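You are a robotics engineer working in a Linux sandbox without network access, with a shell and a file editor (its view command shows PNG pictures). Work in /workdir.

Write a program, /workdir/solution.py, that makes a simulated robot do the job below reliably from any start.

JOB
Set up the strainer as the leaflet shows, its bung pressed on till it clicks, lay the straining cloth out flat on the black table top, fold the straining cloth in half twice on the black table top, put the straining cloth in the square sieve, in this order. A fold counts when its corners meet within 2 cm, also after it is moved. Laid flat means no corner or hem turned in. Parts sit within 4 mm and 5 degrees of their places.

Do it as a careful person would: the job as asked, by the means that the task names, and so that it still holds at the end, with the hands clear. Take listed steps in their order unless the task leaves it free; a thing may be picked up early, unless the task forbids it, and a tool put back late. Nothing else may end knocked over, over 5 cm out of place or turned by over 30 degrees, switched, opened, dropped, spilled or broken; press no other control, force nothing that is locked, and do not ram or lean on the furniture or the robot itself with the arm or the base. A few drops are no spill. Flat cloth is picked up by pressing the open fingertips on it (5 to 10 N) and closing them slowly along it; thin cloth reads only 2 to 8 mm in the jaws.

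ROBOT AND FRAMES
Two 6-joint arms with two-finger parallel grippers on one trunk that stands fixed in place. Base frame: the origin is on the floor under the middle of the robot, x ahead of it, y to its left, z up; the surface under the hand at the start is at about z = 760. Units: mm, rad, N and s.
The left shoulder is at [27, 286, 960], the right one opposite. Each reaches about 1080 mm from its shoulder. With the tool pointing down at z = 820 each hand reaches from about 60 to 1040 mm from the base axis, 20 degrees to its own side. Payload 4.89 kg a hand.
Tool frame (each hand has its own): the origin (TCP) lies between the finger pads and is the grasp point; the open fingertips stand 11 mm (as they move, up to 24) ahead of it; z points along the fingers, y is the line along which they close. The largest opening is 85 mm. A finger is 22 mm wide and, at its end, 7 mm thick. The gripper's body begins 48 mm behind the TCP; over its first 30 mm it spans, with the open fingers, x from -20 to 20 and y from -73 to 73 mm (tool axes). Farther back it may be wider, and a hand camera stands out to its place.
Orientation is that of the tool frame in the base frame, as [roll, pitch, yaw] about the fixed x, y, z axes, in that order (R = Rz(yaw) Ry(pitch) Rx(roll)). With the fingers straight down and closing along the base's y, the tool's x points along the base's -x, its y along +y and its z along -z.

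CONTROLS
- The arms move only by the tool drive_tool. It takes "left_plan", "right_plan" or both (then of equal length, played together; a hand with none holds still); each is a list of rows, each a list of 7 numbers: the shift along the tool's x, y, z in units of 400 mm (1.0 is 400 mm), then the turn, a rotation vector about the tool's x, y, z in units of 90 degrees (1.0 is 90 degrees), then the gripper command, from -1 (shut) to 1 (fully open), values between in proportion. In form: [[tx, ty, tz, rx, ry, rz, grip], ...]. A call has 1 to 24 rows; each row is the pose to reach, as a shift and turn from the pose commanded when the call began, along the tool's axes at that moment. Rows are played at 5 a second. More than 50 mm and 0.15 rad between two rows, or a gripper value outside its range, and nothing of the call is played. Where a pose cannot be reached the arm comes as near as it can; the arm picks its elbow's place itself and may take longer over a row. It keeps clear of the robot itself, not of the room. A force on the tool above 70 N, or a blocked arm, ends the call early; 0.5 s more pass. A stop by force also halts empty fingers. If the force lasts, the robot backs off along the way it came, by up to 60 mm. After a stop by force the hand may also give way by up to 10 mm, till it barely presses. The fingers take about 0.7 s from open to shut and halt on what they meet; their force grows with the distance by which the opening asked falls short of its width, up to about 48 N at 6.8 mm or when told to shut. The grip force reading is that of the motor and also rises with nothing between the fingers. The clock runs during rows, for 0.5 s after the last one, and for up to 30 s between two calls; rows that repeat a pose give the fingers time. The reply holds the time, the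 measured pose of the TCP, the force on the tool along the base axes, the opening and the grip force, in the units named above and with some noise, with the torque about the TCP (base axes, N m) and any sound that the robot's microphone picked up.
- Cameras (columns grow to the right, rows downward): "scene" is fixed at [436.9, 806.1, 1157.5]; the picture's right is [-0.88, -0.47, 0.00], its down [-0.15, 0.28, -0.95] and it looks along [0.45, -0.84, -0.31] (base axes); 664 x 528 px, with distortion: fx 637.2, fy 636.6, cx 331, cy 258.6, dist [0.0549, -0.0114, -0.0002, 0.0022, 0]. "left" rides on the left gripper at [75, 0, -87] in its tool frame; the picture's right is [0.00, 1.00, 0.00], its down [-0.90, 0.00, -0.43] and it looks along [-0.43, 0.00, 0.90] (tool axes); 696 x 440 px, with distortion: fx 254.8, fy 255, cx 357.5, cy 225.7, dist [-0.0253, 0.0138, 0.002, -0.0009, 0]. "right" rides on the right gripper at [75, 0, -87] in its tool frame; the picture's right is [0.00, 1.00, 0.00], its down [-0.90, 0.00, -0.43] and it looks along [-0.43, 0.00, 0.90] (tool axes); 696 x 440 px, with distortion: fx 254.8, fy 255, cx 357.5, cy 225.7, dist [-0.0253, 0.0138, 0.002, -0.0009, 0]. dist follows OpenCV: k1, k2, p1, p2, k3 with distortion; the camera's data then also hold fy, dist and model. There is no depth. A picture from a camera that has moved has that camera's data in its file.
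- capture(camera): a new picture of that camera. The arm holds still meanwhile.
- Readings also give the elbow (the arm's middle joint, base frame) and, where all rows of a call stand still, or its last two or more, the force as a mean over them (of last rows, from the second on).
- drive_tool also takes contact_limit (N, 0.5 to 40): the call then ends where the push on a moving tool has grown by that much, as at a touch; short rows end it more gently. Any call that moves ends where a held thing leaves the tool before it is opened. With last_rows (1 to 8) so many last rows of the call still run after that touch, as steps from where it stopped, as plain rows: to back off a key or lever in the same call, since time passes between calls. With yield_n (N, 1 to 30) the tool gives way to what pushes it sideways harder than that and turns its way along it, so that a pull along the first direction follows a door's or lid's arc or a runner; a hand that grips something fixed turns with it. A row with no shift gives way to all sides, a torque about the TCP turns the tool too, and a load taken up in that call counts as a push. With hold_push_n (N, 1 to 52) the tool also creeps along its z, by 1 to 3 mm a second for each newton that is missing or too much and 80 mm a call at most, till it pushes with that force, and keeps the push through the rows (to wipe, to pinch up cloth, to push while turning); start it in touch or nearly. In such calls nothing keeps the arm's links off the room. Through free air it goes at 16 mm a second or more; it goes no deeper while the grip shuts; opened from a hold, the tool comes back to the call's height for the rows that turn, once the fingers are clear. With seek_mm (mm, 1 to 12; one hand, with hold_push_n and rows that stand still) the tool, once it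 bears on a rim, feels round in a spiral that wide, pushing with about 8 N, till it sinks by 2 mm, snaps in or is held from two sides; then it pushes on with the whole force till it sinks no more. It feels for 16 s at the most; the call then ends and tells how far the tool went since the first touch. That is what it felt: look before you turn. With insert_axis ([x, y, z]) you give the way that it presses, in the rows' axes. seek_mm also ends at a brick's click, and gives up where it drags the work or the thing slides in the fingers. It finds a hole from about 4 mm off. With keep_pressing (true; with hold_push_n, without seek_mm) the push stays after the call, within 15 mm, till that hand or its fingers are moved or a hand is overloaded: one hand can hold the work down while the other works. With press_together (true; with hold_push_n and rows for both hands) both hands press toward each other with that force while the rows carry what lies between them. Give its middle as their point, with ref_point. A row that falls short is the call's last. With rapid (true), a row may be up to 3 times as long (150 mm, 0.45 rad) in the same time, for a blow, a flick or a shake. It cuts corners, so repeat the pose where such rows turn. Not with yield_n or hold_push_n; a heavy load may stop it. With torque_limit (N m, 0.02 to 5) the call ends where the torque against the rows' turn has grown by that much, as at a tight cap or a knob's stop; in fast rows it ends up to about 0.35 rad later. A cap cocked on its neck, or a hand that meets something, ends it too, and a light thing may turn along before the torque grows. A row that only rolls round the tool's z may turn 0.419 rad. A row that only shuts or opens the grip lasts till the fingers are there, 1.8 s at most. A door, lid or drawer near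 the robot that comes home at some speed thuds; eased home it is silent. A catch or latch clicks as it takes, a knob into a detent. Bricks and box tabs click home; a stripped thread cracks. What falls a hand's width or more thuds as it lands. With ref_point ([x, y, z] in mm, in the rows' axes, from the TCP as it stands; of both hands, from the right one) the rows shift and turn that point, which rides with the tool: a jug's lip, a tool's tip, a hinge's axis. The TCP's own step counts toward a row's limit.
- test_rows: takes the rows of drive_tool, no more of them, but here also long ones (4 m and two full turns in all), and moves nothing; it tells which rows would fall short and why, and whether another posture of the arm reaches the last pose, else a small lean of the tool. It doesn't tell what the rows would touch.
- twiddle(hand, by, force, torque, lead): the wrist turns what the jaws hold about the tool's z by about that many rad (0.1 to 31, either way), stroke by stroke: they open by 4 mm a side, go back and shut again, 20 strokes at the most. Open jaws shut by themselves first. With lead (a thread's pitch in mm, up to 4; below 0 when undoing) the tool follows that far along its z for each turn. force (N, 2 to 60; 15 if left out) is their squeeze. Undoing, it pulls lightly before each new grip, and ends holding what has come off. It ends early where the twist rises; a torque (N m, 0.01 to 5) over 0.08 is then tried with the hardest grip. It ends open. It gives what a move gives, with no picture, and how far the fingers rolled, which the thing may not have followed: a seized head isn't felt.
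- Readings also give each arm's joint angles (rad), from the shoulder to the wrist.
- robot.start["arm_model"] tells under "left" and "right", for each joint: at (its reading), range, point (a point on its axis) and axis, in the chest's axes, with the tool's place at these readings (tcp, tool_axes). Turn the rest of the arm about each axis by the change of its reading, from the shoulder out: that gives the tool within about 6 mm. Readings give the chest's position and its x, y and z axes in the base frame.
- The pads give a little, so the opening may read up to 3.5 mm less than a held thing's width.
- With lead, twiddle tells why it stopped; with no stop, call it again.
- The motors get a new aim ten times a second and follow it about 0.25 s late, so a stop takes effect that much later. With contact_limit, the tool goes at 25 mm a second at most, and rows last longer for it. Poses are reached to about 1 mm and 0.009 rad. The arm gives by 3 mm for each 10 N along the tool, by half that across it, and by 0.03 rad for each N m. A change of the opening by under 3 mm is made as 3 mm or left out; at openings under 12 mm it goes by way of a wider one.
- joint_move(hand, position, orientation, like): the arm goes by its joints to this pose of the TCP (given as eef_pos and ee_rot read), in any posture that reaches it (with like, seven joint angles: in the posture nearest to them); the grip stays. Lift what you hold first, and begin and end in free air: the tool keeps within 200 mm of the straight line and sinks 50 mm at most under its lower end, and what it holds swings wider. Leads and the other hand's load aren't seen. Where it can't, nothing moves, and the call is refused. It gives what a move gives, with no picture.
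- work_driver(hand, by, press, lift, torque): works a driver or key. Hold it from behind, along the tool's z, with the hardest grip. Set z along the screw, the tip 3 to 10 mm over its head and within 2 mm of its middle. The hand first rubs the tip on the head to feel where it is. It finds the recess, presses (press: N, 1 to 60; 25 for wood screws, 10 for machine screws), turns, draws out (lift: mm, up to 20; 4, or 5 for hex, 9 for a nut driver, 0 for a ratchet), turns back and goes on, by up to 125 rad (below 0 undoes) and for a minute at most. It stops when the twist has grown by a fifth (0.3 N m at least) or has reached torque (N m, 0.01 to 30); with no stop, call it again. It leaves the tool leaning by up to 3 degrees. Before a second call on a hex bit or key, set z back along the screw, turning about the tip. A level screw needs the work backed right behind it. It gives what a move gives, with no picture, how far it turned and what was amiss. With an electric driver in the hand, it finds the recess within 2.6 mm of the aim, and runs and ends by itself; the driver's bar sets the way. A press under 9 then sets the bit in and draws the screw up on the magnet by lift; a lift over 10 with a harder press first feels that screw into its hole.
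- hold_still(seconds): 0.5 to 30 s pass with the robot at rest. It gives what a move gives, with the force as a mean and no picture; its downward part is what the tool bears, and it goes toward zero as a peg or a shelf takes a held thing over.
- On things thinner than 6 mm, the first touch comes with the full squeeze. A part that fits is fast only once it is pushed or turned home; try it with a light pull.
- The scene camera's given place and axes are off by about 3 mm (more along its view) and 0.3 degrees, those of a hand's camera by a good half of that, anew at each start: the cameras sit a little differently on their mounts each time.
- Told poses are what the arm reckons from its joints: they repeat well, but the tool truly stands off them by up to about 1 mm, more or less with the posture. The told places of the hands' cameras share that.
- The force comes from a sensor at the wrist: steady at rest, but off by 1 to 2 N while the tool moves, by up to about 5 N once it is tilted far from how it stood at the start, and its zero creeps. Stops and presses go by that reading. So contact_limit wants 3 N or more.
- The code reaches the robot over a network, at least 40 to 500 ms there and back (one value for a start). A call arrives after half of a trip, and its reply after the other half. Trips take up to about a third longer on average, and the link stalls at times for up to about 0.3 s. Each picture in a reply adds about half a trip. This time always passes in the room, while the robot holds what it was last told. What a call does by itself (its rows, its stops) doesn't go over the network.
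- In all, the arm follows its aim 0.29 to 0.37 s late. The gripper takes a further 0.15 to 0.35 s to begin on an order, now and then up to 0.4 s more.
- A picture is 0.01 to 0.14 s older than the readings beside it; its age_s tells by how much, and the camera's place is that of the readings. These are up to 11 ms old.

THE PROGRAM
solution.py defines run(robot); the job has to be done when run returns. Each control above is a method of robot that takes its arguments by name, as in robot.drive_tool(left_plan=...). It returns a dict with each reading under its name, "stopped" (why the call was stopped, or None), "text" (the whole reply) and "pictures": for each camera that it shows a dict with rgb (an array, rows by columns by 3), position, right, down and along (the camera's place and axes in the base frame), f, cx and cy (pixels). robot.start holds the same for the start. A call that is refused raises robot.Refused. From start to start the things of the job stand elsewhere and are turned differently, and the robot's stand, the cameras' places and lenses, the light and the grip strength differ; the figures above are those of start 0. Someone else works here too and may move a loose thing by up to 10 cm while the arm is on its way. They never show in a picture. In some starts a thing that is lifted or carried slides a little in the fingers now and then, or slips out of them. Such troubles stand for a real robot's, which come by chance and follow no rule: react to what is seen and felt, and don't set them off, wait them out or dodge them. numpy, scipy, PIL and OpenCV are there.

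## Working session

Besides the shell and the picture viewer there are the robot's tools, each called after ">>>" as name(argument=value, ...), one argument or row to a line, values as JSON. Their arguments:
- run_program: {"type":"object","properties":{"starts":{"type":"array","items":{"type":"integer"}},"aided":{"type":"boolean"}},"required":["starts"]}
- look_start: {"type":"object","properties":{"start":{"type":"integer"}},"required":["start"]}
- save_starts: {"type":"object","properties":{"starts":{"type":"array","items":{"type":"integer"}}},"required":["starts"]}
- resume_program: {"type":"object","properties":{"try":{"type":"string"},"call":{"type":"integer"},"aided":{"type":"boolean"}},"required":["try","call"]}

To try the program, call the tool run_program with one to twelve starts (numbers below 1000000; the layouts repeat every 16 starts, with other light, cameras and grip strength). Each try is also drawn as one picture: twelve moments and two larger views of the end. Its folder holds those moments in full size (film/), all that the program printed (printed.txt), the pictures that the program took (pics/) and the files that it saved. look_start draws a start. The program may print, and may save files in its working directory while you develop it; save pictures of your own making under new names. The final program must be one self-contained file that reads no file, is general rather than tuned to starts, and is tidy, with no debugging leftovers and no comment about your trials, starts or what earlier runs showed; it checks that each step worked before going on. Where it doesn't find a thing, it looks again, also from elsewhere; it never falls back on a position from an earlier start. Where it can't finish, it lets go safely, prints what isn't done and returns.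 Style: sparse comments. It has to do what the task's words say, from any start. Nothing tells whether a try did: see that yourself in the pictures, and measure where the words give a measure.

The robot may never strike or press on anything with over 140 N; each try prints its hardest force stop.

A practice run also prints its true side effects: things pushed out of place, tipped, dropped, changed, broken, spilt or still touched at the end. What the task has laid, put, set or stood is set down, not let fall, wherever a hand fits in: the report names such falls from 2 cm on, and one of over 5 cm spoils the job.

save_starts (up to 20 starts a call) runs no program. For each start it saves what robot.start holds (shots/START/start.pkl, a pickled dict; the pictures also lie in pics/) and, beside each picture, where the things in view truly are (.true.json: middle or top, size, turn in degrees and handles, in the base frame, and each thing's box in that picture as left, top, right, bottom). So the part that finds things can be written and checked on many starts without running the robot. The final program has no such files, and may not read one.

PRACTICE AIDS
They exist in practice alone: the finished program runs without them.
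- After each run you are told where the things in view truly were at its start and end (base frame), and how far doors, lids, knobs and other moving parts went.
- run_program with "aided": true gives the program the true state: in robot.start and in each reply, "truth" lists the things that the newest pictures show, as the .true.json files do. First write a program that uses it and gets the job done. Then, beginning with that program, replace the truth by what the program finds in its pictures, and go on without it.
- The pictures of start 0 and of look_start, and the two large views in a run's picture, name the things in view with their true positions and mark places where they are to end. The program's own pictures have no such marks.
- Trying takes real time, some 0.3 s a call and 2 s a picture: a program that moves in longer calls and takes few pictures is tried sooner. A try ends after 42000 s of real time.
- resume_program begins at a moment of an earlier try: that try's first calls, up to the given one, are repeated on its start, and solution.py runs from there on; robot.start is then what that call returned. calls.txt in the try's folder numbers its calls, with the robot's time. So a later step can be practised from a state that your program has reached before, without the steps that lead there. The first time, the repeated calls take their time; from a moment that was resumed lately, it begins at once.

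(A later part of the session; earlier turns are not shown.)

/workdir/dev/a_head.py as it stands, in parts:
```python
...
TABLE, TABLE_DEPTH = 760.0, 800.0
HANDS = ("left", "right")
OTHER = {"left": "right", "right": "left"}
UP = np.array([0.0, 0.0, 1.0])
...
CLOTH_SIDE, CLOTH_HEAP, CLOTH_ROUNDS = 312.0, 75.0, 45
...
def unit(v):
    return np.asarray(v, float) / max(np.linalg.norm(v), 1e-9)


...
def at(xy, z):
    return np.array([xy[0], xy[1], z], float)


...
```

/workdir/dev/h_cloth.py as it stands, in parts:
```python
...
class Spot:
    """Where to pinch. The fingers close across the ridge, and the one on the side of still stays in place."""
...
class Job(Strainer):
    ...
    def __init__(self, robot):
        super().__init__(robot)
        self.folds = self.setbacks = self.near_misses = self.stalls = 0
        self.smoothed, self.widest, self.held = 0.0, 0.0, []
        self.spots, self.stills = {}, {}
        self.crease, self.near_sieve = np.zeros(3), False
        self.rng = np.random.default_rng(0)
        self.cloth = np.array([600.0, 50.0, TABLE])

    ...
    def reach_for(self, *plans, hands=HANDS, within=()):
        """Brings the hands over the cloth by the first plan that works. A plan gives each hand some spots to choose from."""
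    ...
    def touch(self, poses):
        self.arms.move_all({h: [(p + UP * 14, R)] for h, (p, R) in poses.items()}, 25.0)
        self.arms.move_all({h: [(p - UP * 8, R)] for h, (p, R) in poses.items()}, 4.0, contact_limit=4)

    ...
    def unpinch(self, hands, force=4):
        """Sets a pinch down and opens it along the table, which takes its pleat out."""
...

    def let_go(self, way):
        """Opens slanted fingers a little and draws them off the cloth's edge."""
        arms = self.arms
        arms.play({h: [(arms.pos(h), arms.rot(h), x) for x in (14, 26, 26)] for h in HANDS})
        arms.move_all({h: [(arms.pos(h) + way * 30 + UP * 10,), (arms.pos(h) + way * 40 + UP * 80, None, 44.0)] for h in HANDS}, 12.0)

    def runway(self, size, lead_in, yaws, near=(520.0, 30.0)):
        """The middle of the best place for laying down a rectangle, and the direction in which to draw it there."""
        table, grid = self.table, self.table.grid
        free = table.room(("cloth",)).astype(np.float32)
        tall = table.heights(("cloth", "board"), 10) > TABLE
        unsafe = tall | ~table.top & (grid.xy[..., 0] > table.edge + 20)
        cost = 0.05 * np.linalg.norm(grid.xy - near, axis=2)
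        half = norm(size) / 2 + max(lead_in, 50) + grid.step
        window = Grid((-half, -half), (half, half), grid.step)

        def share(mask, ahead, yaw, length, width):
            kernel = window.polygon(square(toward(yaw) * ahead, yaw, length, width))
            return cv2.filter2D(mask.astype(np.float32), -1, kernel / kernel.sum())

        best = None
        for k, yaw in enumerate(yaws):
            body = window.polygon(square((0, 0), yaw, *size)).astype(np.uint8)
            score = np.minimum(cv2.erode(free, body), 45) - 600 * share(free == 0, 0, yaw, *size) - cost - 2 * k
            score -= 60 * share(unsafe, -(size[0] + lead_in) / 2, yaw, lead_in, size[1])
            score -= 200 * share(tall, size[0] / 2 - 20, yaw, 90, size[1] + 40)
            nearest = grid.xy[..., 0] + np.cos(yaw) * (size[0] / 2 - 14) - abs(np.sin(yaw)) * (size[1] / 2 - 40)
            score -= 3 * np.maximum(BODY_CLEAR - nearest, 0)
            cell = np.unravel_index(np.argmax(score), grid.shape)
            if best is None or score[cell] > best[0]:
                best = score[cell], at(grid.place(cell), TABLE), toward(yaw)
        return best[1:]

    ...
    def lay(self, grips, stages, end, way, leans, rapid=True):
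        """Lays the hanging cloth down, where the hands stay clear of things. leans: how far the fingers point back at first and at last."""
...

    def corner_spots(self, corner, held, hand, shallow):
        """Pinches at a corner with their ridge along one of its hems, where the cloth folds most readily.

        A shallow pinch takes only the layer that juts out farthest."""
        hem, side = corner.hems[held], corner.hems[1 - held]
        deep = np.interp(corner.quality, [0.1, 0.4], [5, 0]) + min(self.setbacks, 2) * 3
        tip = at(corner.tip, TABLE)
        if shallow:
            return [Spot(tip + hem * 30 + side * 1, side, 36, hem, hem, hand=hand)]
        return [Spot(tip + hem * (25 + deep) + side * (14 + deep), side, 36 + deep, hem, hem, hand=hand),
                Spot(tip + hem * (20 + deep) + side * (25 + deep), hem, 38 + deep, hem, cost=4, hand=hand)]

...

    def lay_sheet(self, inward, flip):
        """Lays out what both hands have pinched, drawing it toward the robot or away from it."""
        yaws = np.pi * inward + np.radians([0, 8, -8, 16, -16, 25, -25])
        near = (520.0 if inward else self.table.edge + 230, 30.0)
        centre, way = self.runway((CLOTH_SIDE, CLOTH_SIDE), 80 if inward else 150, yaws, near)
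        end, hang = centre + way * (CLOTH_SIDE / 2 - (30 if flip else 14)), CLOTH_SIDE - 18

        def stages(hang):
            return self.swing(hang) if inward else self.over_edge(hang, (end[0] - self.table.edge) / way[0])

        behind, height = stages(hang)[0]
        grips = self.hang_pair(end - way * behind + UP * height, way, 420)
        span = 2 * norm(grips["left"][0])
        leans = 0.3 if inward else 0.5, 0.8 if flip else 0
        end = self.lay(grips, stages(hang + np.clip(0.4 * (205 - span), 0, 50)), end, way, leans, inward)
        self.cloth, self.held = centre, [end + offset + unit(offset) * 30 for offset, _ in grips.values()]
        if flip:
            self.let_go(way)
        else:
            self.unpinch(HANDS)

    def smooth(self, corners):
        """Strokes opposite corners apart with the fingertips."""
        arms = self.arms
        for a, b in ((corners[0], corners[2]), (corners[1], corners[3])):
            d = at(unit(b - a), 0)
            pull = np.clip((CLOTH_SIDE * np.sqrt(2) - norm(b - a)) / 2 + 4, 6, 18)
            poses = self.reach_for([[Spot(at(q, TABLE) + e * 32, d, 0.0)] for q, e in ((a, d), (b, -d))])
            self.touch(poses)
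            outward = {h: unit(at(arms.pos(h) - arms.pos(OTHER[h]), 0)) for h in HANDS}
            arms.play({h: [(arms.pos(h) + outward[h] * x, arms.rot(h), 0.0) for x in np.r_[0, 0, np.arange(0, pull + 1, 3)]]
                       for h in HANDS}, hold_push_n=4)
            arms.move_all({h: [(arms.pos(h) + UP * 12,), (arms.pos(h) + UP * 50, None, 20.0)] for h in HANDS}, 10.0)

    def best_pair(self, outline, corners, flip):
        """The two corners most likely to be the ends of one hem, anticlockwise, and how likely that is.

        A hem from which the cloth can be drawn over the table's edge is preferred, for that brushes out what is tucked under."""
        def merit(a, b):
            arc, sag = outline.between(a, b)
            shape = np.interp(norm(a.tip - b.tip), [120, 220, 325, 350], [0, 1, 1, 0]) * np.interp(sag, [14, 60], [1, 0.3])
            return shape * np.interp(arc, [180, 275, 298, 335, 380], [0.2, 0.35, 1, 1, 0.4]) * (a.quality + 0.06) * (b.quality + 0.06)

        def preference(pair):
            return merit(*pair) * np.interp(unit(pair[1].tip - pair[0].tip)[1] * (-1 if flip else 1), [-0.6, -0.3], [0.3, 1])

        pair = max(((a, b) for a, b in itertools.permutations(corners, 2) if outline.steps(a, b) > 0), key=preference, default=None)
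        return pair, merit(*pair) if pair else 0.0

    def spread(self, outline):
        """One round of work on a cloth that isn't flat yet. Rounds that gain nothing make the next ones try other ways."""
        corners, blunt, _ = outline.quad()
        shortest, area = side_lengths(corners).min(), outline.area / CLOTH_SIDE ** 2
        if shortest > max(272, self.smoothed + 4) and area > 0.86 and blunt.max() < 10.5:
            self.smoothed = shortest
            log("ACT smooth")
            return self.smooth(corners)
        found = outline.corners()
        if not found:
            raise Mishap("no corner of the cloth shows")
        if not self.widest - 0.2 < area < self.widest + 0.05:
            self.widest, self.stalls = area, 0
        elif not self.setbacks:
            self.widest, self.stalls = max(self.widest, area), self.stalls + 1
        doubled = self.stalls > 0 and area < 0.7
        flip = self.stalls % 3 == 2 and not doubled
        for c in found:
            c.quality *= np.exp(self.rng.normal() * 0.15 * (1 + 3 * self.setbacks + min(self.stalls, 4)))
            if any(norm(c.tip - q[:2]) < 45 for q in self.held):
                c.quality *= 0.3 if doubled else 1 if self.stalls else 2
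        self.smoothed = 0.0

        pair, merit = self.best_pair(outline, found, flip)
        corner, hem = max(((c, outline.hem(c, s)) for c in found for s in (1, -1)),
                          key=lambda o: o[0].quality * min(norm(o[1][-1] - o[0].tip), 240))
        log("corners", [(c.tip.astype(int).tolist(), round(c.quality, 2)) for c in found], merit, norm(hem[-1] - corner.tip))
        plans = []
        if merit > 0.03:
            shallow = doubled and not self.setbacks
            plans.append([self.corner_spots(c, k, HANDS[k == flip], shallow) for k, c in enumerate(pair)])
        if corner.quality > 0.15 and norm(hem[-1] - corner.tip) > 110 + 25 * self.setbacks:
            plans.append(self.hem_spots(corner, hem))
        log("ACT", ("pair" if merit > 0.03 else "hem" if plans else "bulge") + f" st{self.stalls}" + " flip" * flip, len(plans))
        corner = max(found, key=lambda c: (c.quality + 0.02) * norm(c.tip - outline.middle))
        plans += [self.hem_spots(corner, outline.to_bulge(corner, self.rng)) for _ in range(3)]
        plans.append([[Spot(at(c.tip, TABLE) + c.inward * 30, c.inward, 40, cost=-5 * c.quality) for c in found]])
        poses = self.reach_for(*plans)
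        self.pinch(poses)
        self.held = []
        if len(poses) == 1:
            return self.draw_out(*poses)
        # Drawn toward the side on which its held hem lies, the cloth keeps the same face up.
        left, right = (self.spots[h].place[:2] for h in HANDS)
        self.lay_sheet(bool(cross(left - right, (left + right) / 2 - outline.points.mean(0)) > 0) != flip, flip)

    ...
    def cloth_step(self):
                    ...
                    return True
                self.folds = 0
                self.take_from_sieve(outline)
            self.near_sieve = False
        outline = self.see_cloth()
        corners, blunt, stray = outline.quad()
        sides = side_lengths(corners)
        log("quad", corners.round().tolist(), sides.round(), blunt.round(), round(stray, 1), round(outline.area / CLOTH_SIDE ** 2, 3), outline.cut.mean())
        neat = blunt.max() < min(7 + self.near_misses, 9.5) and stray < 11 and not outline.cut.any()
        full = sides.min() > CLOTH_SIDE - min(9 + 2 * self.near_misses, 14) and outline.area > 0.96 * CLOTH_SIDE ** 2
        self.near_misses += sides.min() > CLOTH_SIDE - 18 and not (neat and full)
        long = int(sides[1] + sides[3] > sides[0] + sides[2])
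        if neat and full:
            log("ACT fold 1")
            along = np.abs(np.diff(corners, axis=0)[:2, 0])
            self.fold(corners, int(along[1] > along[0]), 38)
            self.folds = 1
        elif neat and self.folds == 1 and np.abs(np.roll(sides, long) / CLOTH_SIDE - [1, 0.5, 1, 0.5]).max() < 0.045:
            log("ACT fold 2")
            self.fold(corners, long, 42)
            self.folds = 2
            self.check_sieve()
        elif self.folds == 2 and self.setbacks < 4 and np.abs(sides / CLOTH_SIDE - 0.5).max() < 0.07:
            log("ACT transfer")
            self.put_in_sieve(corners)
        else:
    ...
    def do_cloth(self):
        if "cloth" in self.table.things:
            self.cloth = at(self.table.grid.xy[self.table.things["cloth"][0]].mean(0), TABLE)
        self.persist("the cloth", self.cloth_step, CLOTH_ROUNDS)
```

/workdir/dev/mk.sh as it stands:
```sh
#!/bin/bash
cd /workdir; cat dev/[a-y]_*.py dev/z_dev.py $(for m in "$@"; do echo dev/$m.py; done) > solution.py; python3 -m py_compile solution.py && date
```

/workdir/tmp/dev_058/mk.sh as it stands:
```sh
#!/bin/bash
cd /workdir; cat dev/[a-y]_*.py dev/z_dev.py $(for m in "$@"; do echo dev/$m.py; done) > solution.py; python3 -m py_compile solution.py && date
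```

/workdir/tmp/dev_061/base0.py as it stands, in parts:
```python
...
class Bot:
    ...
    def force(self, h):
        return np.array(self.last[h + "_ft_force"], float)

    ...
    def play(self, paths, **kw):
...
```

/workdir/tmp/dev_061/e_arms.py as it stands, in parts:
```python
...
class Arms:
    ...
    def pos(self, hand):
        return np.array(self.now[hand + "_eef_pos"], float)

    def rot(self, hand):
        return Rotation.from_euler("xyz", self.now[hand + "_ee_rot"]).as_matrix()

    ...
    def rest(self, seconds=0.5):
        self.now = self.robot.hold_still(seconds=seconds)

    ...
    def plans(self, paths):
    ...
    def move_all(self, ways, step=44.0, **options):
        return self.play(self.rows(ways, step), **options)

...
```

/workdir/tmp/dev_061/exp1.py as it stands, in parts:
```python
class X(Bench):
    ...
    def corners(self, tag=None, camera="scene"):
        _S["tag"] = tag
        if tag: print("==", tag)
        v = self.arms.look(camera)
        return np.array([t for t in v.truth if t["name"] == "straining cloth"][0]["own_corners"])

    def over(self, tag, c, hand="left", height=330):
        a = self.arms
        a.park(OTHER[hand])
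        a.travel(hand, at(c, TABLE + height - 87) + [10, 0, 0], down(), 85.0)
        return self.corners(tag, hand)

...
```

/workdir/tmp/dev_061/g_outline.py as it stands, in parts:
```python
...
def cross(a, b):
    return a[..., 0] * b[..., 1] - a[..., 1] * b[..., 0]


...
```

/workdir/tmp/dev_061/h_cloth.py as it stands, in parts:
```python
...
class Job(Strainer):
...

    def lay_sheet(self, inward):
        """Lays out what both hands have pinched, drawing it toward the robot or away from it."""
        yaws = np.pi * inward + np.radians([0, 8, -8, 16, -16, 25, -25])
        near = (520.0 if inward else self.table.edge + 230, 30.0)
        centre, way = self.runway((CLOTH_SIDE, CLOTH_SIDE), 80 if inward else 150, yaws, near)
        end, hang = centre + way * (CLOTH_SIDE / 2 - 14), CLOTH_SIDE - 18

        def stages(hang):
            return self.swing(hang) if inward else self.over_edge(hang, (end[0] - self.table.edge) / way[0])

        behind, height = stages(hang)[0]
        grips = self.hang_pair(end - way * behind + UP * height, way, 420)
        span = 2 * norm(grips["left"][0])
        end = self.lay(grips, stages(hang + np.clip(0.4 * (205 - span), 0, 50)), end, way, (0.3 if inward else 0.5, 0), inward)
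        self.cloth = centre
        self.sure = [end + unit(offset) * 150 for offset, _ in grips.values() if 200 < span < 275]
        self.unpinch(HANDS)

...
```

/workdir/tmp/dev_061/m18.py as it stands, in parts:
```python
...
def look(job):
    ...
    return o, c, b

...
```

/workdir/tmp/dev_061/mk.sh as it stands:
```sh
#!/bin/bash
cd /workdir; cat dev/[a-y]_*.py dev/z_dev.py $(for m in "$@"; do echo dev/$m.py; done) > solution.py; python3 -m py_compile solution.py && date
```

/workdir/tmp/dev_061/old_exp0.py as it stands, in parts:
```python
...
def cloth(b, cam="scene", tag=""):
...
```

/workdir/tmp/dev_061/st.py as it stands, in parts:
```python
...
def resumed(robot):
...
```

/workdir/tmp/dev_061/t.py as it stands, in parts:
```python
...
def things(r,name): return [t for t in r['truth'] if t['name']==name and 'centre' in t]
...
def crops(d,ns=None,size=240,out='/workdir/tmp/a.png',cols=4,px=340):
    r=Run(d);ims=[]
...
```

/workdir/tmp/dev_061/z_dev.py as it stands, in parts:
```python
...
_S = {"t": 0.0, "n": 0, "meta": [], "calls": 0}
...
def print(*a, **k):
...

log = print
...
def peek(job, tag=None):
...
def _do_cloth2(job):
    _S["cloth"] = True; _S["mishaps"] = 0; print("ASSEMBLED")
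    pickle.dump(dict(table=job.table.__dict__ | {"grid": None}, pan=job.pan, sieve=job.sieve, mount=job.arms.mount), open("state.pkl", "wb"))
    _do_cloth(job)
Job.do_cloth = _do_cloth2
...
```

View /workdir/tmp/a.png

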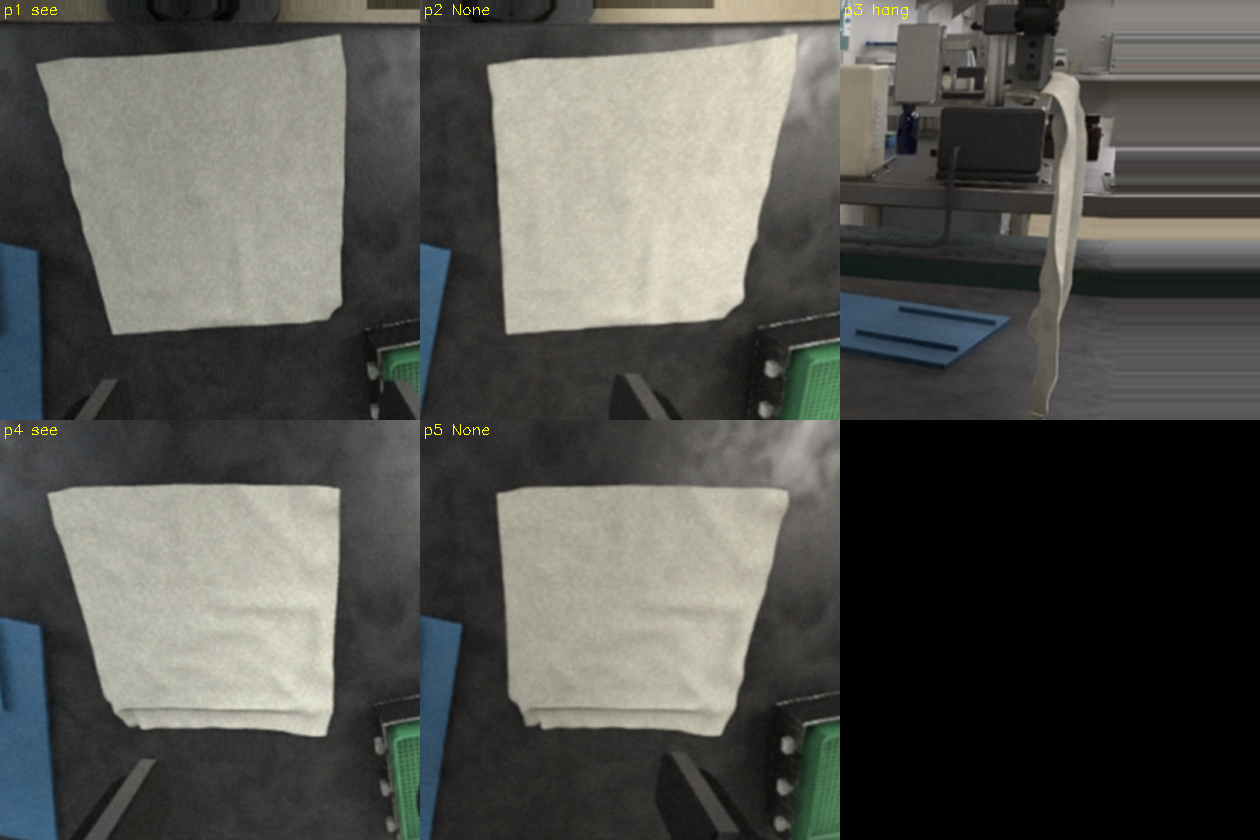

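```bash
cd /workdir; dev/py <<'E'
im=cv2.imread('/workdir/runs/063_start44/film.png');cv2.imwrite('/workdir/tmp/a.png',im[600:])
E
```

```text
(no output)
```

View /workdir/tmp/a.png

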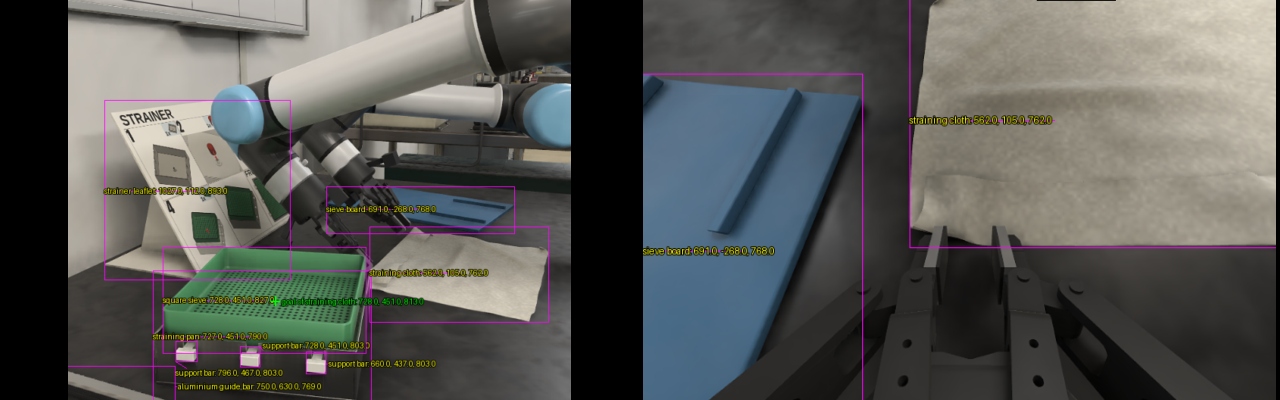

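```bash
cd /workdir; cat dev/m4.py | cut -c1-190; grep -n "def release\|def open\|def drop\|def let" -A12 dev/exp1.py | cut -c1-190 | head -50
```

```text
def main(robot):
    _S["cloth"] = True
    job = X(robot); a = job.arms
    K = job.corners("start")
    a.park("left")
    R = down(0)
    for x in (408, 470, 530):
        a.travel("right", [x, 175, TABLE + 24 + 40], R, 0.0)
        if VAR == 1:
            a.move("right", [x, 175, TABLE + 24 + 10], step=10.0, contact_limit=4)
            print("sweep from", a.pos("right"), a.force("right"))
            a.move("right", a.pos("right") + [0, 58, 0], step=6.0)
        else:
            a.move("right", [x, 195, TABLE + 24 + 30], step=10.0)
            a.move("right", [x, 195, TABLE + 24], step=4.0, contact_limit=3)
            p = a.pos("right")
            print("wipe from", a.pos("right"), a.force("right"))
            a.play({"right": [(p + [0, y, 0], R, 0.0) for y in np.arange(0, 31, 3.)]}, hold_push_n=2)
        a.move("right", a.pos("right") + UP * 40, step=20.0)
        K = job.corners("s")
    a.move("right", [470, 140, TABLE + 180], R, 85.0)
    K = job.corners("fold2", "right")
    if VAR == 1:
        o = toward(np.radians(-46)); q = np.array([552., 72, 0]) - o * 24; g = 68; L = 200; half = 112; inset = 24; yaw = np.radians(-36); R = down(bearing(o)); flip = 0
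    else:
        o = toward(np.radians(134)); q = K.mean(0) - o * 28; g = 76; L = 200; half = 112; inset = 28; yaw = np.radians(144); R = down(bearing(-o)); flip = np.pi
    grip = {"right": (q, R, g)}
    job.approach(grip)
    if not job.pinch(grip): raise Mishap("empty")
    p = a.pos("right")
    a.move_all({"right": [(p - o * 30 + UP * 60,), (p - o * L * 0.7 + UP * (L + 60),)]}, 15.0)
    job.corners("mid")
    o = toward(yaw); R = down(yaw - flip)
    c = np.array([766., -334, 772])
    a.move("right", c - o * (half - 20) + UP * (L + 60), R, step=25.0)
    e = c + o * (half - inset)
    a.move_all({"right": [(c - o * (half - 20) + UP * (L + 30),), (e - o * 12 + UP * 55,), (e + UP * 32,)]}, 10.0)
    job.corners("laid")
    a.move("right", a.pos("right") - UP * 15, step=4.0, contact_limit=4)
    p = a.pos("right")
    a.play({"right": [(p + R[:, 0] * 0.3 * (k % 2), R, x) for k, x in enumerate((0, 0, 0, *np.arange(13, 46, 4), 46, 46, 46))]}, hold_push_n=3)
    a.move("right", a.pos("right") + UP * 80, step=15.0)
    K = job.over("fold2", [756, -334], "right", height=260)
    gaps(K, [(0, 2), (1, 2), (3, 2)])
40:    def release(self, hands, g=30, spread=False):
41-        a = self.arms
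42-        if spread:
43-            a.move_all({h: [(a.pos(h) - UP * 15,)] for h in hands}, 4.0, contact_limit=4)
44-            gs = (0, 0, 0, *np.arange(13, g + 1, 4), g, g, g)
45-            a.play({h: [(a.pos(h) + a.rot(h)[:, 0] * 0.3 * (k % 2), a.rot(h), x) for k, x in enumerate(gs)] for h in hands}, hold_push_n=spread)
46-            print("spread", [(a.width(h), a.force(h)) for h in hands])
47-        else:
48-            a.play({h: [(a.pos(h), a.rot(h), x) for x in (14, g, g)] for h in hands})
49-        a.move_all({h: [(a.pos(h) + UP * 70,)] for h in hands}, 15.0)
50-
51-    def corner_grip(self, K, i, inward, depth=30, g=50, hand="left"):
52-        heading = bearing(inward)
```

```bash
cd /workdir; cat runs/020_start17/solution.py | awk '/^def main/{f=1} f' | cut -c1-200 | head -60; grep -n "def fold" -A28 runs/020_start17/solution.py | cut -c1-200 | head -60
```

```text
def main(robot):
    _S["cloth"] = True
    job = X(robot); a = job.arms
    K = job.corners("start")
    u = unit((K[1] + K[2] - K[0] - K[3]) * [1, 1, 0])
    axis = np.cross(-u, UP)
    lean = {1: 0.45, 2: 0.0, 3: 0.45}[VAR]
    grips, ends = {}, {}
    for h, i, j in (("left", 3, 2), ("right", 0, 1)):
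        w = unit((K[3 - i] - K[i]) * [1, 1, 0])
        R = down(bearing(w))
        grips[h] = (K[i] + u * 15 + w * 15, R, 36)
        ends[h] = (K[j] - u * 31 + w * 18, turn(axis * lean) @ R)
    job.fold(grips, ends, u, apex=0.85)
    K = job.over("fold", [470, 60], height=260)
    gaps(K, [(3, 2), (0, 1)])
    w = -u
    A, B = (K[0] + K[1]) / 2, (K[2] + K[3]) / 2
    u = unit((B - A) * [1, 1, 0]); axis = np.cross(-u, UP)
    A = A + u * min(0, (K[0] - A) @ u, (K[1] - A) @ u)
    along = {1: 75, 2: 45, 3: 25}[VAR]
    R = down(bearing(w))
    job.fold({"right": (A + u * 15 + w * along, R, 38)}, {"right": (B - u * 31 + w * along, turn(axis * lean) @ R)}, u, apex=0.85, low=10)
    K = job.over("fold2", [470, 140], height=260)
    gaps(K, [(0, 2), (1, 2), (3, 2)])
1578:    def fold(self, grips, ends, u, apex=0.9, low=6, g=24, after=0.0):
1579-        """grips {hand:(q,R,g)}; ends {hand:(q,R)}: where the fingertips end"""
1580-        a = self.arms
1581-        self.approach(grips)
1582-        drift = {h: u * g[2] / 2 for h, g in grips.items()}
1583-        if not self.pinch(grips, drift):
1584-            raise Mishap("empty")
1585-        ways = {}
1586-        for h in grips:
1587-            R0, (q1, R1) = a.rot(h), ends[h]
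1588-            t0 = a.pos(h) + R0[:, 2] * 24
1589-            t1 = at(q1, TABLE + low + 11 * abs(R1[2, 0]) + 8 * abs(R1[2, 1]))
1590-            rv = Rotation.from_matrix(R1 @ R0.T).as_rotvec()
1591-            L = norm((t1 - t0)[:2]) / 2
1592-            ways[h] = []
1593-            for f in np.linspace(0, 1, 25)[1:]:
1594-                R = turn(rv * np.clip(f * 1.25, 0, 1)) @ R0
1595-                hump = 0.5 * (1 - abs(2 * f - 1)) + 0.5 * np.sin(np.pi * f)
1596-                ways[h].append((t0 + (t1 - t0) * f + UP * hump * apex * L - R[:, 2] * 24, R, 0.0))
1597-        a.play({h: w[:12] for h, w in ways.items()})
1598-        self.corners("mid") if self.peek else None
1599-        a.play({h: w[12:] for h, w in ways.items()})
1600-        print("end", [a.force(h) for h in grips], [a.pos(h) - ways[h][-1][0] for h in grips])
1601-        self.corners("laid") if self.peek else None
1602-        a.play({h: [(a.pos(h), a.rot(h), x) for x in (14, g, g)] for h in grips})
1603-        a.move_all({h: [(a.pos(h) - a.rot(h)[:, 2] * 45 + u * after,), (a.pos(h) - a.rot(h)[:, 2] * 45 + UP * 60 + u * after,)] for h in grips}, 15.0)
1604-
1605-def gaps(K, pairs):
1606-    print("GAPS", [(K[i] - K[j]).astype(int).tolist() for i, j in pairs])
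```

```bash
cd /workdir; python3 - <<'E'
p='dev/h_cloth.py';s=open(p).read()
def sub(a,b):
    global s
    assert s.count(a)>=1,a
    s=s.replace(a,b)
sub('''    def corner_spots(self, corner, held, hand, shallow):
        """Pinches at a corner with their ridge along one of its hems, where the cloth folds most readily.

        A shallow pinch takes only the layer that juts out farthest."""''','''    def corner_spots(self, corner, held, hand, flip, shallow):
        """Pinches at a corner with their ridge along one of its hems, where the cloth folds most readily.

        A pinch across the held hem lets the cloth be turned over. A shallow one takes only the layer that juts out farthest."""''')
sub('''        if shallow:
            return''','''        if flip:
            return [Spot(tip + hem * 18 + side * 15, hem, 36, hem, side, hand=hand)]
        if shallow:
            return''')
sub('HANDS[k == flip], shallow)','HANDS[k == flip], flip, shallow)')
sub('''        leans = 0.3 if inward else 0.5, 0.8 if flip else 0
        end = self.lay(grips, stages(hang + np.clip(0.4 * (205 - span), 0, 50)), end, way, leans, inward)''',
'''        end = self.lay(grips, stages(hang + np.clip(0.4 * (205 - span), 0, 50)), end, way, (0.3 if inward else 0.5, 0), inward)''')
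sub('''            self.let_go(way)
        else:''','''            self.let_go(UP * 30)
        else:''')
sub('''        self.let_go(way)
        self.cloth, self.crease''','''        self.let_go(way * 30 + UP * 10)
        self.cloth, self.crease''')
sub('''    def let_go(self, way):
        """Opens slanted fingers a little and draws them off the cloth's edge."""''','''    def let_go(self, retreat):
        """Opens the fingers a little and draws them off the cloth."""''')
sub('''[(arms.pos(h) + way * 30 + UP * 10,), (arms.pos(h) + way * 40 + UP * 80, None, 44.0)]''','''[(arms.pos(h) + retreat,), (arms.pos(h) + retreat * 1.3 + UP * 65, None, 44.0)]''')
open(p,'w').write(s)
E
dev/mk.sh stdata m18 x
```

```text
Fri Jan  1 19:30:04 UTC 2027
```

>>> resume_program(
  try="059_start44",
  call=262,
  aided=true,
)

```text
start 44: the program ran to its end; ended at 641 s after 38 calls; force stops 0; side effects: none; picture: runs/064_start44/film.png
truly, at the start (base frame, mm): straining pan middle [727.0, 451.0, 790.0], turned 103.0 degrees; support bar middle [528.0, -228.0, 781.0], turned -103.0 degrees; support bar middle [572.0, -239.0, 781.0], turned -103.0 degrees; support bar middle [617.0, -250.0, 781.0], turned -103.0 degrees; square sieve middle [807.0, -313.0, 786.0], turned 33.0 degrees; drain bung middle [527.0, 192.0, 772.0], turned -175.0 degrees; straining cloth middle [718.0, 46.0, 780.0], its own corners [[692.0, 30.0, 761.0], [756.0, -39.0, 761.0], [773.0, 38.0, 816.0], [611.0, 144.0, 761.0]], 23% lying open; black table top top [725.0, 100.0, 760.0], turned 0.0 degrees; square sieve top [807.0, -313.0, 772.0], turned 33.0 degrees; sieve board middle [691.0, -268.0, 768.0], turned -103.0 degrees
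truly, at the end (base frame, mm): straining pan middle [727.0, 451.0, 790.0], turned 103.0 degrees; support bar middle [660.0, 437.0, 803.0], turned -77.0 degrees; support bar middle [728.0, 451.0, 803.0], turned -77.0 degrees; support bar middle [796.0, 467.0, 803.0], turned -78.0 degrees; square sieve middle [728.0, 451.0, 827.0], turned 12.0 degrees; straining cloth middle [531.0, 103.0, 762.0], its own corners [[378.0, 262.0, 761.0], [667.0, 257.0, 779.0], [672.0, -54.0, 776.0], [386.0, -39.0, 770.0]], 96% lying open; black table top top [725.0, 100.0, 760.0], turned 0.0 degrees; square sieve top [728.0, 451.0, 813.0], turned 102.0 degrees
```

```bash
cd /workdir; d=$(ls runs | tail -1); cut -c1-220 runs/$d/log.txt | tail -n +4 | grep -v "^ "; rm tmp/a.png; dev/py <<E
crops('$d',[n for n in (3,4,6) if n<=len(Run('$d'))],size=300,cols=3,px=420)
E
```

```text
[3 563s p2] corners [([341, -54], 0.91), ([652, -29], 0.78), ([629, 266], 0.01), ([603, 284], 0.0), ([315, 254], 0.54)] 0.8172886113754984 305.8807853423144
[3 563s p2] ACT pair st2 flip 2
[4 563s p2] plan [0] [('left', array([357., -37.]), 0.0), ('right', array([634., -17.]), 0.0)]
[9 577s p2] pinched [('left', 1.9), ('right', 1.7)]
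[12 588s p2] span 280.31016002856376
[13 588s p3]    truth [[458, 252, 800], [469, 262, 1080], [469, -56, 1079], [458, -38, 811]] 1095.0 0.06 [280 318 268 290]
[13 588s p3] lay [654. 103.] [1. 0.] 1 0
[22 614s p4]    truth [[372, 258, 761], [663, 258, 779], [667, -52, 776], [385, -40, 772]] 779.0 0.98 [291 310 282 298]
[23 614s p5]    truth [[372, 258, 761], [663, 258, 779], [667, -52, 776], [385, -40, 772]] 779.0 0.98 [291 310 282 298]
[23 614s p5] quad [[369.0, -56.0], [674.0, -56.0], [671.0, 261.0], [369.0, 260.0]] [305. 317. 302. 316.] [12.  2.  1.  3.] 12.3 1.007 0.0
[24 614s p5] plan [0] [('right', array([391., -33.]), 0.0), ('left', array([649., 238.]), 0.0)]
[30 625s p5] plan [0] [('right', array([651., -33.]), 0.0), ('left', array([391., 237.]), 0.0)]
[37 640s p6]    truth [[378, 262, 761], [667, 257, 779], [672, -54, 776], [386, -39, 770]] 779.0 0.96 [289 311 286 301]
[38 640s p7]    truth [[378, 262, 761], [667, 257, 779], [672, -54, 776], [386, -39, 770]] 779.0 0.96 [289 311 286 301]
[38 640s p7] quad [[371.0, -53.0], [679.0, -59.0], [675.0, 260.0], [373.0, 263.0]] [307. 319. 302. 316.] [12.  4.  1.  4.] 10.7 0.997 0.0
```

View /workdir/tmp/a.png

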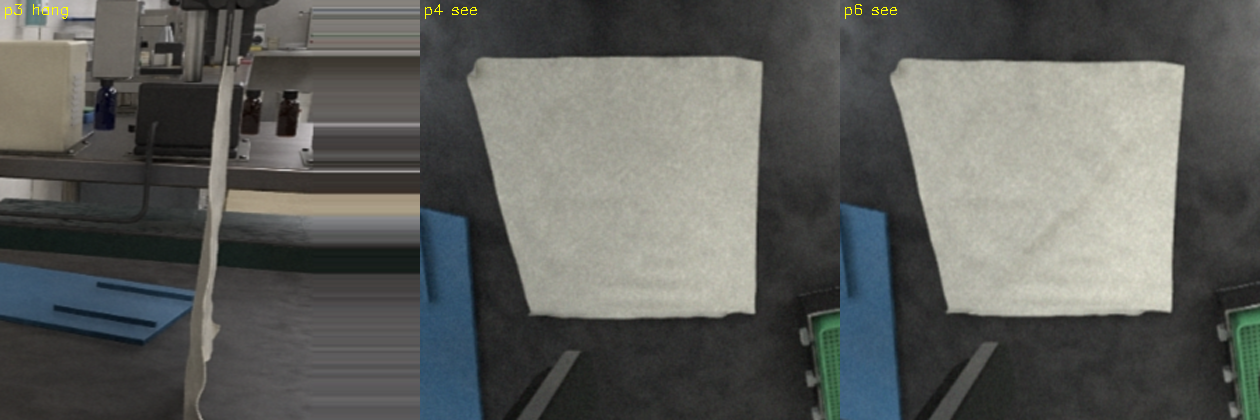

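```bash
cd /workdir; python3 - <<'E'
p='dev/h_cloth.py';s=open(p).read()
s=s.replace('''    def best_pair(''','''    def turn_out(self, corner, opposite, depth):
        """One hand pins the cloth. The other sweeps just over it, turns back a corner folded in so deep, and pats its crease."""
        arms = self.arms
        d = at(unit(corner - opposite), 0)
        start = Spot(at(corner, TABLE) - d * (2 * depth + 26), np.cross(UP, d), 0.0)
        poses = self.reach_for([[start], [Spot(at(opposite, TABLE) + d * x, ridge, 0.0) for x in (60, 120) for ridge in (d, start.ridge)]])
        self.touch(poses)
        hand = next(h for h in HANDS if self.spots[h] is start)
        p, pin = arms.pos(hand), arms.pos(OTHER[hand]) - UP * 1.2
        crease = p + d * (depth + 31)
        stops = [p + UP * 2.5, crease + UP * 2.5, crease - UP * 1.5, crease - UP * 1.5, crease + UP * 3, crease + UP * 3 + d * depth]
        arms.move_all({hand: [(q,) for q in stops], OTHER[hand]: [(pin,)] * len(stops)}, 5.0)
        log("swept", [(h, arms.force(h)) for h in HANDS])
        self.lift_off()

    def lift_off(self):
        self.arms.move_all({h: [(self.arms.pos(h) + UP * 12,), (self.arms.pos(h) + UP * 50, None, 20.0)] for h in HANDS}, 10.0)

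    def best_pair(''')
s=s.replace('''            arms.move_all({h: [(arms.pos(h) + UP * 12,), (arms.pos(h) + UP * 50, None, 20.0)] for h in HANDS}, 10.0)
''','''            self.lift_off()
''')
open(p,'w').write(s)
E
cat > dev/x.py <<'E'

def EXP(job):
    o, c, b = look(job)
    k = int(np.argmax(b))
    job.turn_out(c[k], c[k - 2], b[k]); peek(job)
    k = int(np.argmax(c @ [1, 1]))
    job.turn_out(c[k] + [12, 0], c[k - 2], 14)
    look(job)
E
dev/mk.sh stdata m18 x
```

```text
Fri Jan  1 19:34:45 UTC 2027
```

>>> resume_program(
  try="064_start44",
  call=285,
  aided=true,
)

```text
start 44: the program ran to its end; ended at 648 s after 19 calls; force stops 0; side effects: none; picture: runs/065_start44/film.png
truly, at the start (base frame, mm): straining pan middle [727.0, 451.0, 790.0], turned 103.0 degrees; support bar middle [528.0, -228.0, 781.0], turned -103.0 degrees; support bar middle [572.0, -239.0, 781.0], turned -103.0 degrees; support bar middle [617.0, -250.0, 781.0], turned -103.0 degrees; square sieve middle [807.0, -313.0, 786.0], turned 33.0 degrees; drain bung middle [527.0, 192.0, 772.0], turned -175.0 degrees; straining cloth middle [718.0, 46.0, 780.0], its own corners [[692.0, 30.0, 761.0], [756.0, -39.0, 761.0], [773.0, 38.0, 816.0], [611.0, 144.0, 761.0]], 23% lying open; black table top top [725.0, 100.0, 760.0], turned 0.0 degrees; square sieve top [807.0, -313.0, 772.0], turned 33.0 degrees; sieve board middle [691.0, -268.0, 768.0], turned -103.0 degrees
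truly, at the end (base frame, mm): straining pan middle [727.0, 451.0, 790.0], turned 103.0 degrees; support bar middle [660.0, 437.0, 803.0], turned -77.0 degrees; support bar middle [728.0, 451.0, 803.0], turned -77.0 degrees; support bar middle [796.0, 467.0, 803.0], turned -78.0 degrees; square sieve middle [728.0, 451.0, 827.0], turned 12.0 degrees; straining cloth middle [529.0, 106.0, 762.0], its own corners [[383.0, 258.0, 761.0], [684.0, 265.0, 771.0], [670.0, -39.0, 776.0], [379.0, -47.0, 776.0]], 94% lying open; black table top top [725.0, 100.0, 760.0], turned 0.0 degrees; square sieve top [728.0, 451.0, 813.0], turned 102.0 degrees
```

```bash
cd /workdir; d=$(ls runs | tail -1); cut -c1-220 runs/$d/log.txt | tail -n +2 | grep -v "^ "; rm tmp/a.png; dev/py <<E
crops('$d',[n for n in (1,3,4) if n<=len(Run('$d'))],size=300,cols=3,px=420)
E
```

```text
[3 616s p2]    truth [[372, 258, 761], [663, 258, 779], [667, -52, 776], [385, -40, 772]] 779.0 0.98 [291 310 282 298]
[3 616s p2] quad [[370.0, -56.0], [673.0, -57.0], [671.0, 262.0], [368.0, 259.0]] [304. 319. 303. 315.] [11.  3.  1.  4.] 11.3 1.006 0.0
[4 616s p2] plan [0] [('right', array([403., -21.]), 0.0), ('left', array([588., 175.]), 0.0)]
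[8 628s p2] swept [('left', array([0.9, 0.2, 1.3])), ('right', array([0.7, 0.4, 1. ]))]
[10 630s p3]    truth [[372, 258, 761], [663, 258, 779], [667, -52, 776], [377, -49, 776]] 779.0 0.98 [291 310 290 307]
[11 630s p3] plan [0] [('left', array([645., 224.]), 0.0), ('right', array([412., -13.]), 0.0)]
[15 642s p3] swept [('left', array([ 0.3,  0.2, -0.6])), ('right', array([ 1. , -0.2,  3.9]))]
[18 647s p4]    truth [[383, 258, 761], [684, 265, 771], [670, -39, 776], [379, -47, 776]] 776.0 0.94 [301 304 291 305]
[19 647s p5]    truth [[383, 258, 761], [684, 265, 771], [670, -39, 776], [379, -47, 776]] 776.0 0.94 [301 304 291 305]
[19 647s p5] quad [[367.0, -55.0], [678.0, -43.0], [692.0, 270.0], [378.0, 260.0]] [311. 313. 314. 315.] [10.  4.  4.  4.] 7.5 0.988 0.0
```

View /workdir/tmp/a.png

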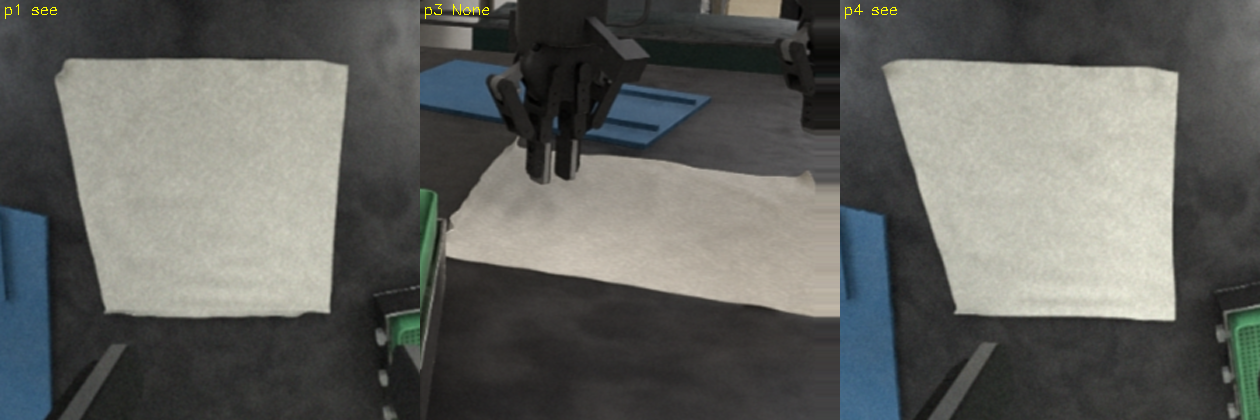

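```bash
cd /workdir; python3 - <<'E'
p='dev/h_cloth.py';s=open(p).read()
a=s.index('        stops = [p + UP * 2.5');b=s.index('        log("swept"')
s=s[:a]+'''        stops = [p + UP * 2.5, crease + UP * 2.5, crease - UP * 1.5]
        arms.move_all({hand: [(q,) for q in stops], OTHER[hand]: [(pin,)] * len(stops)}, 5.0)
        peek(self, "pat")
        arms.rest(4.0)
'''+s[b:]
open(p,'w').write(s)
E
dev/mk.sh stdata m18 x
```

```text
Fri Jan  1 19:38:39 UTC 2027
```

>>> resume_program(
  try="064_start44",
  call=285,
  aided=true,
)

```text
start 44: the program ran to its end; ended at 656 s after 23 calls; force stops 0; side effects: none; picture: runs/066_start44/film.png
truly, at the start (base frame, mm): straining pan middle [727.0, 451.0, 790.0], turned 103.0 degrees; support bar middle [528.0, -228.0, 781.0], turned -103.0 degrees; support bar middle [572.0, -239.0, 781.0], turned -103.0 degrees; support bar middle [617.0, -250.0, 781.0], turned -103.0 degrees; square sieve middle [807.0, -313.0, 786.0], turned 33.0 degrees; drain bung middle [527.0, 192.0, 772.0], turned -175.0 degrees; straining cloth middle [718.0, 46.0, 780.0], its own corners [[692.0, 30.0, 761.0], [756.0, -39.0, 761.0], [773.0, 38.0, 816.0], [611.0, 144.0, 761.0]], 23% lying open; black table top top [725.0, 100.0, 760.0], turned 0.0 degrees; square sieve top [807.0, -313.0, 772.0], turned 33.0 degrees; sieve board middle [691.0, -268.0, 768.0], turned -103.0 degrees
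truly, at the end (base frame, mm): straining pan middle [727.0, 451.0, 790.0], turned 103.0 degrees; support bar middle [660.0, 437.0, 803.0], turned -77.0 degrees; support bar middle [728.0, 451.0, 803.0], turned -77.0 degrees; support bar middle [796.0, 467.0, 803.0], turned -78.0 degrees; square sieve middle [728.0, 451.0, 827.0], turned 12.0 degrees; straining cloth middle [529.0, 107.0, 762.0], its own corners [[384.0, 259.0, 761.0], [683.0, 265.0, 772.0], [670.0, -38.0, 776.0], [378.0, -47.0, 776.0]], 94% lying open; black table top top [725.0, 100.0, 760.0], turned 0.0 degrees; square sieve top [728.0, 451.0, 813.0], turned 102.0 degrees
```

```bash
cd /workdir; d=$(ls runs | tail -1); cut -c1-220 runs/$d/log.txt | tail -n +2 | grep -v "^ "
```

```text
[3 616s p2]    truth [[372, 258, 761], [663, 258, 779], [667, -52, 776], [385, -40, 772]] 779.0 0.98 [291 310 282 298]
[3 616s p2] quad [[370.0, -56.0], [674.0, -57.0], [671.0, 262.0], [368.0, 259.0]] [305. 319. 303. 315.] [11.  4.  0.  4.] 11.6 1.007 0.0
[4 616s p2] plan [0] [('right', array([403., -20.]), 0.0), ('left', array([589., 175.]), 0.0)]
[9 627s p3]    truth [[372, 258, 761], [663, 258, 779], [667, -52, 776], [369, -55, 760]] 779.0 0.98 [291 310 298 313]
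[10 632s p3] swept [('left', array([0.9, 0.3, 2.5])), ('right', array([1. , 0.4, 3.8]))]
[12 634s p4]    truth [[372, 258, 761], [663, 258, 779], [667, -52, 776], [377, -49, 775]] 779.0 0.98 [291 310 290 307]
[13 634s p4] plan [0] [('left', array([645., 223.]), 0.0), ('right', array([412., -13.]), 0.0)]
[18 645s p5]    truth [[384, 260, 761], [691, 270, 763], [671, -38, 776], [378, -47, 776]] 776.0 0.95 [307 308 293 307]
[19 650s p5] swept [('left', array([0.4, 0. , 0.8])), ('right', array([ 0.9, -0.1,  4.1]))]
[22 655s p6]    truth [[384, 259, 761], [683, 265, 772], [670, -38, 776], [378, -47, 776]] 776.0 0.94 [299 303 292 306]
[23 655s p7]    truth [[384, 259, 761], [683, 265, 772], [670, -38, 776], [378, -47, 776]] 776.0 0.94 [299 303 292 306]
[23 655s p7] quad [[368.0, -55.0], [677.0, -42.0], [690.0, 270.0], [379.0, 260.0]] [310. 312. 311. 315.] [9. 3. 5. 4.] 7.7 0.983 0.0
```

```bash
cd /workdir; python3 - <<'E'
p='dev/h_cloth.py';s=open(p).read()
def sub(a,b):
    global s
    assert s.count(a)>=1,a
    s=s.replace(a,b)
def between(a,b,new):
    global s
    i=s.index(a);j=s.index(b,i);s=s[:i]+new+s[j:]
sub('corner, held, hand, flip, shallow','corner, held, hand, shallow')
sub('A pinch across the held hem lets the cloth be turned over. A shallow one takes','A shallow pinch takes')
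between('        if flip:\n            return [Spot','        if shallow:','')
between('    def let_go(','    def runway(','')
sub('''        self.let_go(way * 30 + UP * 10)
''','''        arms.play({h: [(arms.pos(h), arms.rot(h), x) for x in (14, 26, 26)] for h in HANDS})
        arms.move_all({h: [(arms.pos(h) + way * 30 + UP * 10,), (arms.pos(h) + way * 40 + UP * 80, None, 44.0)] for h in HANDS}, 12.0)
''')
sub('def lay_sheet(self, inward, flip)','def lay_sheet(self, inward)')
sub('(CLOTH_SIDE / 2 - (30 if flip else 14))','(CLOTH_SIDE / 2 - 14)')
between('        if flip:\n            self.let_go','    def smooth(','''        self.brushed = not inward
        self.unpinch(HANDS)

    def lift_off(self):
        self.arms.move_all({h: [(self.arms.pos(h) + UP * 12,), (self.arms.pos(h) + UP * 50, None, 20.0)] for h in HANDS}, 10.0)

''')
between('    def turn_out(','    def best_pair(','''    def turn_out(self, corner, opposite, depth):
        """One hand pins the cloth. The other sweeps just over it, turns back a tip folded in so deep, and pats its crease."""
        arms = self.arms
        d = at(unit(corner - opposite), 0)
        start = Spot(at(corner, TABLE) - d * (2 * depth + 26), np.cross(UP, d), 0.0)
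        pins = [Spot(at(opposite, TABLE) + d * x, ridge, 0.0) for x in (60, 120) for ridge in (d, start.ridge)]
        self.touch(self.reach_for([[start], pins]))
        hand = next(h for h in HANDS if self.spots[h] is start)
        p, pin = arms.pos(hand), arms.pos(OTHER[hand]) - UP * 1.2
        stops = [(p + d * x + UP * z,) for x, z in ((0, 2.5), (depth + 31, 2.5), (depth + 31, -1.5), (depth + 31, -1.5))]
        arms.move_all({hand: stops, OTHER[hand]: [(pin,)] * len(stops)}, 5.0)
        self.lift_off()

''')
sub('def best_pair(self, outline, corners, flip)','def best_pair(self, outline, corners)')
sub('[1] * (-1 if flip else 1), [-0.6','[1], [-0.6')
sub('self.best_pair(outline, found, flip)','self.best_pair(outline, found)')
sub('        flip = self.stalls % 3 == 2 and not doubled\n','')
sub('HANDS[k == flip], flip, shallow)','HANDS[1 - k], shallow)')
sub(''' + " flip" * flip''','')
sub('''> 0) != flip, flip)''','''> 0))''')
sub('''            return self.smooth(corners)
''','''            return self.smooth(corners)
        k = int(np.argmax(blunt))
        if self.brushed and shortest > 295 and 8 < blunt[k] < 22 and corners[k, 0] < self.cloth[0]:
            self.brushed, self.allowance = False, 2.0
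            log("ACT sweep")
            return self.turn_out(corners[k], corners[k - 2], blunt[k])
''')
sub('''        self.smoothed = 0.0

''','''        self.smoothed, self.allowance, self.brushed = 0.0, 0.0, False

''')
sub('''        self.smoothed, self.widest, self.held = 0.0, 0.0, []
''','''        self.smoothed = self.widest = self.allowance = 0.0
        self.held, self.brushed = [], False
''')
sub('''        plans.append([[Spot(at(c.tip, TABLE) + c.inward * 30, c.inward, 40, cost=-5 * c.quality) for c in found]])
        poses = self.reach_for(*plans)''','''        single = [[Spot(at(c.tip, TABLE) + c.inward * 30, c.inward, 40, cost=-5 * c.quality) for c in found]]
        poses = self.reach_for(*([single] if self.stalls % 5 == 4 else plans + [single]))''')
sub('''        neat = blunt.max() < min(7 + self.near_misses, 9.5) and stray < 11 and not outline.cut.any()
        full = sides.min() > CLOTH_SIDE - min(9 + 2 * self.near_misses, 14) and outline.area > 0.96 * CLOTH_SIDE ** 2
''','''        neat = blunt.max() < min(7 + self.near_misses, 9) + self.allowance and stray < 11 and outline.cut.mean() < 0.02
        full = sides.min() > CLOTH_SIDE - min(8 + self.near_misses, 11) and outline.area > 0.975 * CLOTH_SIDE ** 2
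''')
sub('''            self.folds = 1
''','''            self.folds, self.smoothed, self.widest, self.held = 1, 0.0, 0.0, []
''')
open(p,'w').write(s)
E
cat > dev/m9.py <<'E'

CLOTH_ROUNDS = 5
def main(robot):
    job = resumed(robot)
    job.table.things.pop("cloth", None); job.cloth = np.array([520.0, 60.0, TABLE]); _S["cap"] = 1
    print("ASSEMBLED")
    job.do_cloth(); print("DONE")
E
sed -i 's/^    _do_cloth(job)$/    _do_cloth(job); print("FINISHED", peek(job))/' dev/z_dev.py
dev/mk.sh stdata m9
```

```text
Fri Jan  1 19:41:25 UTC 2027
```

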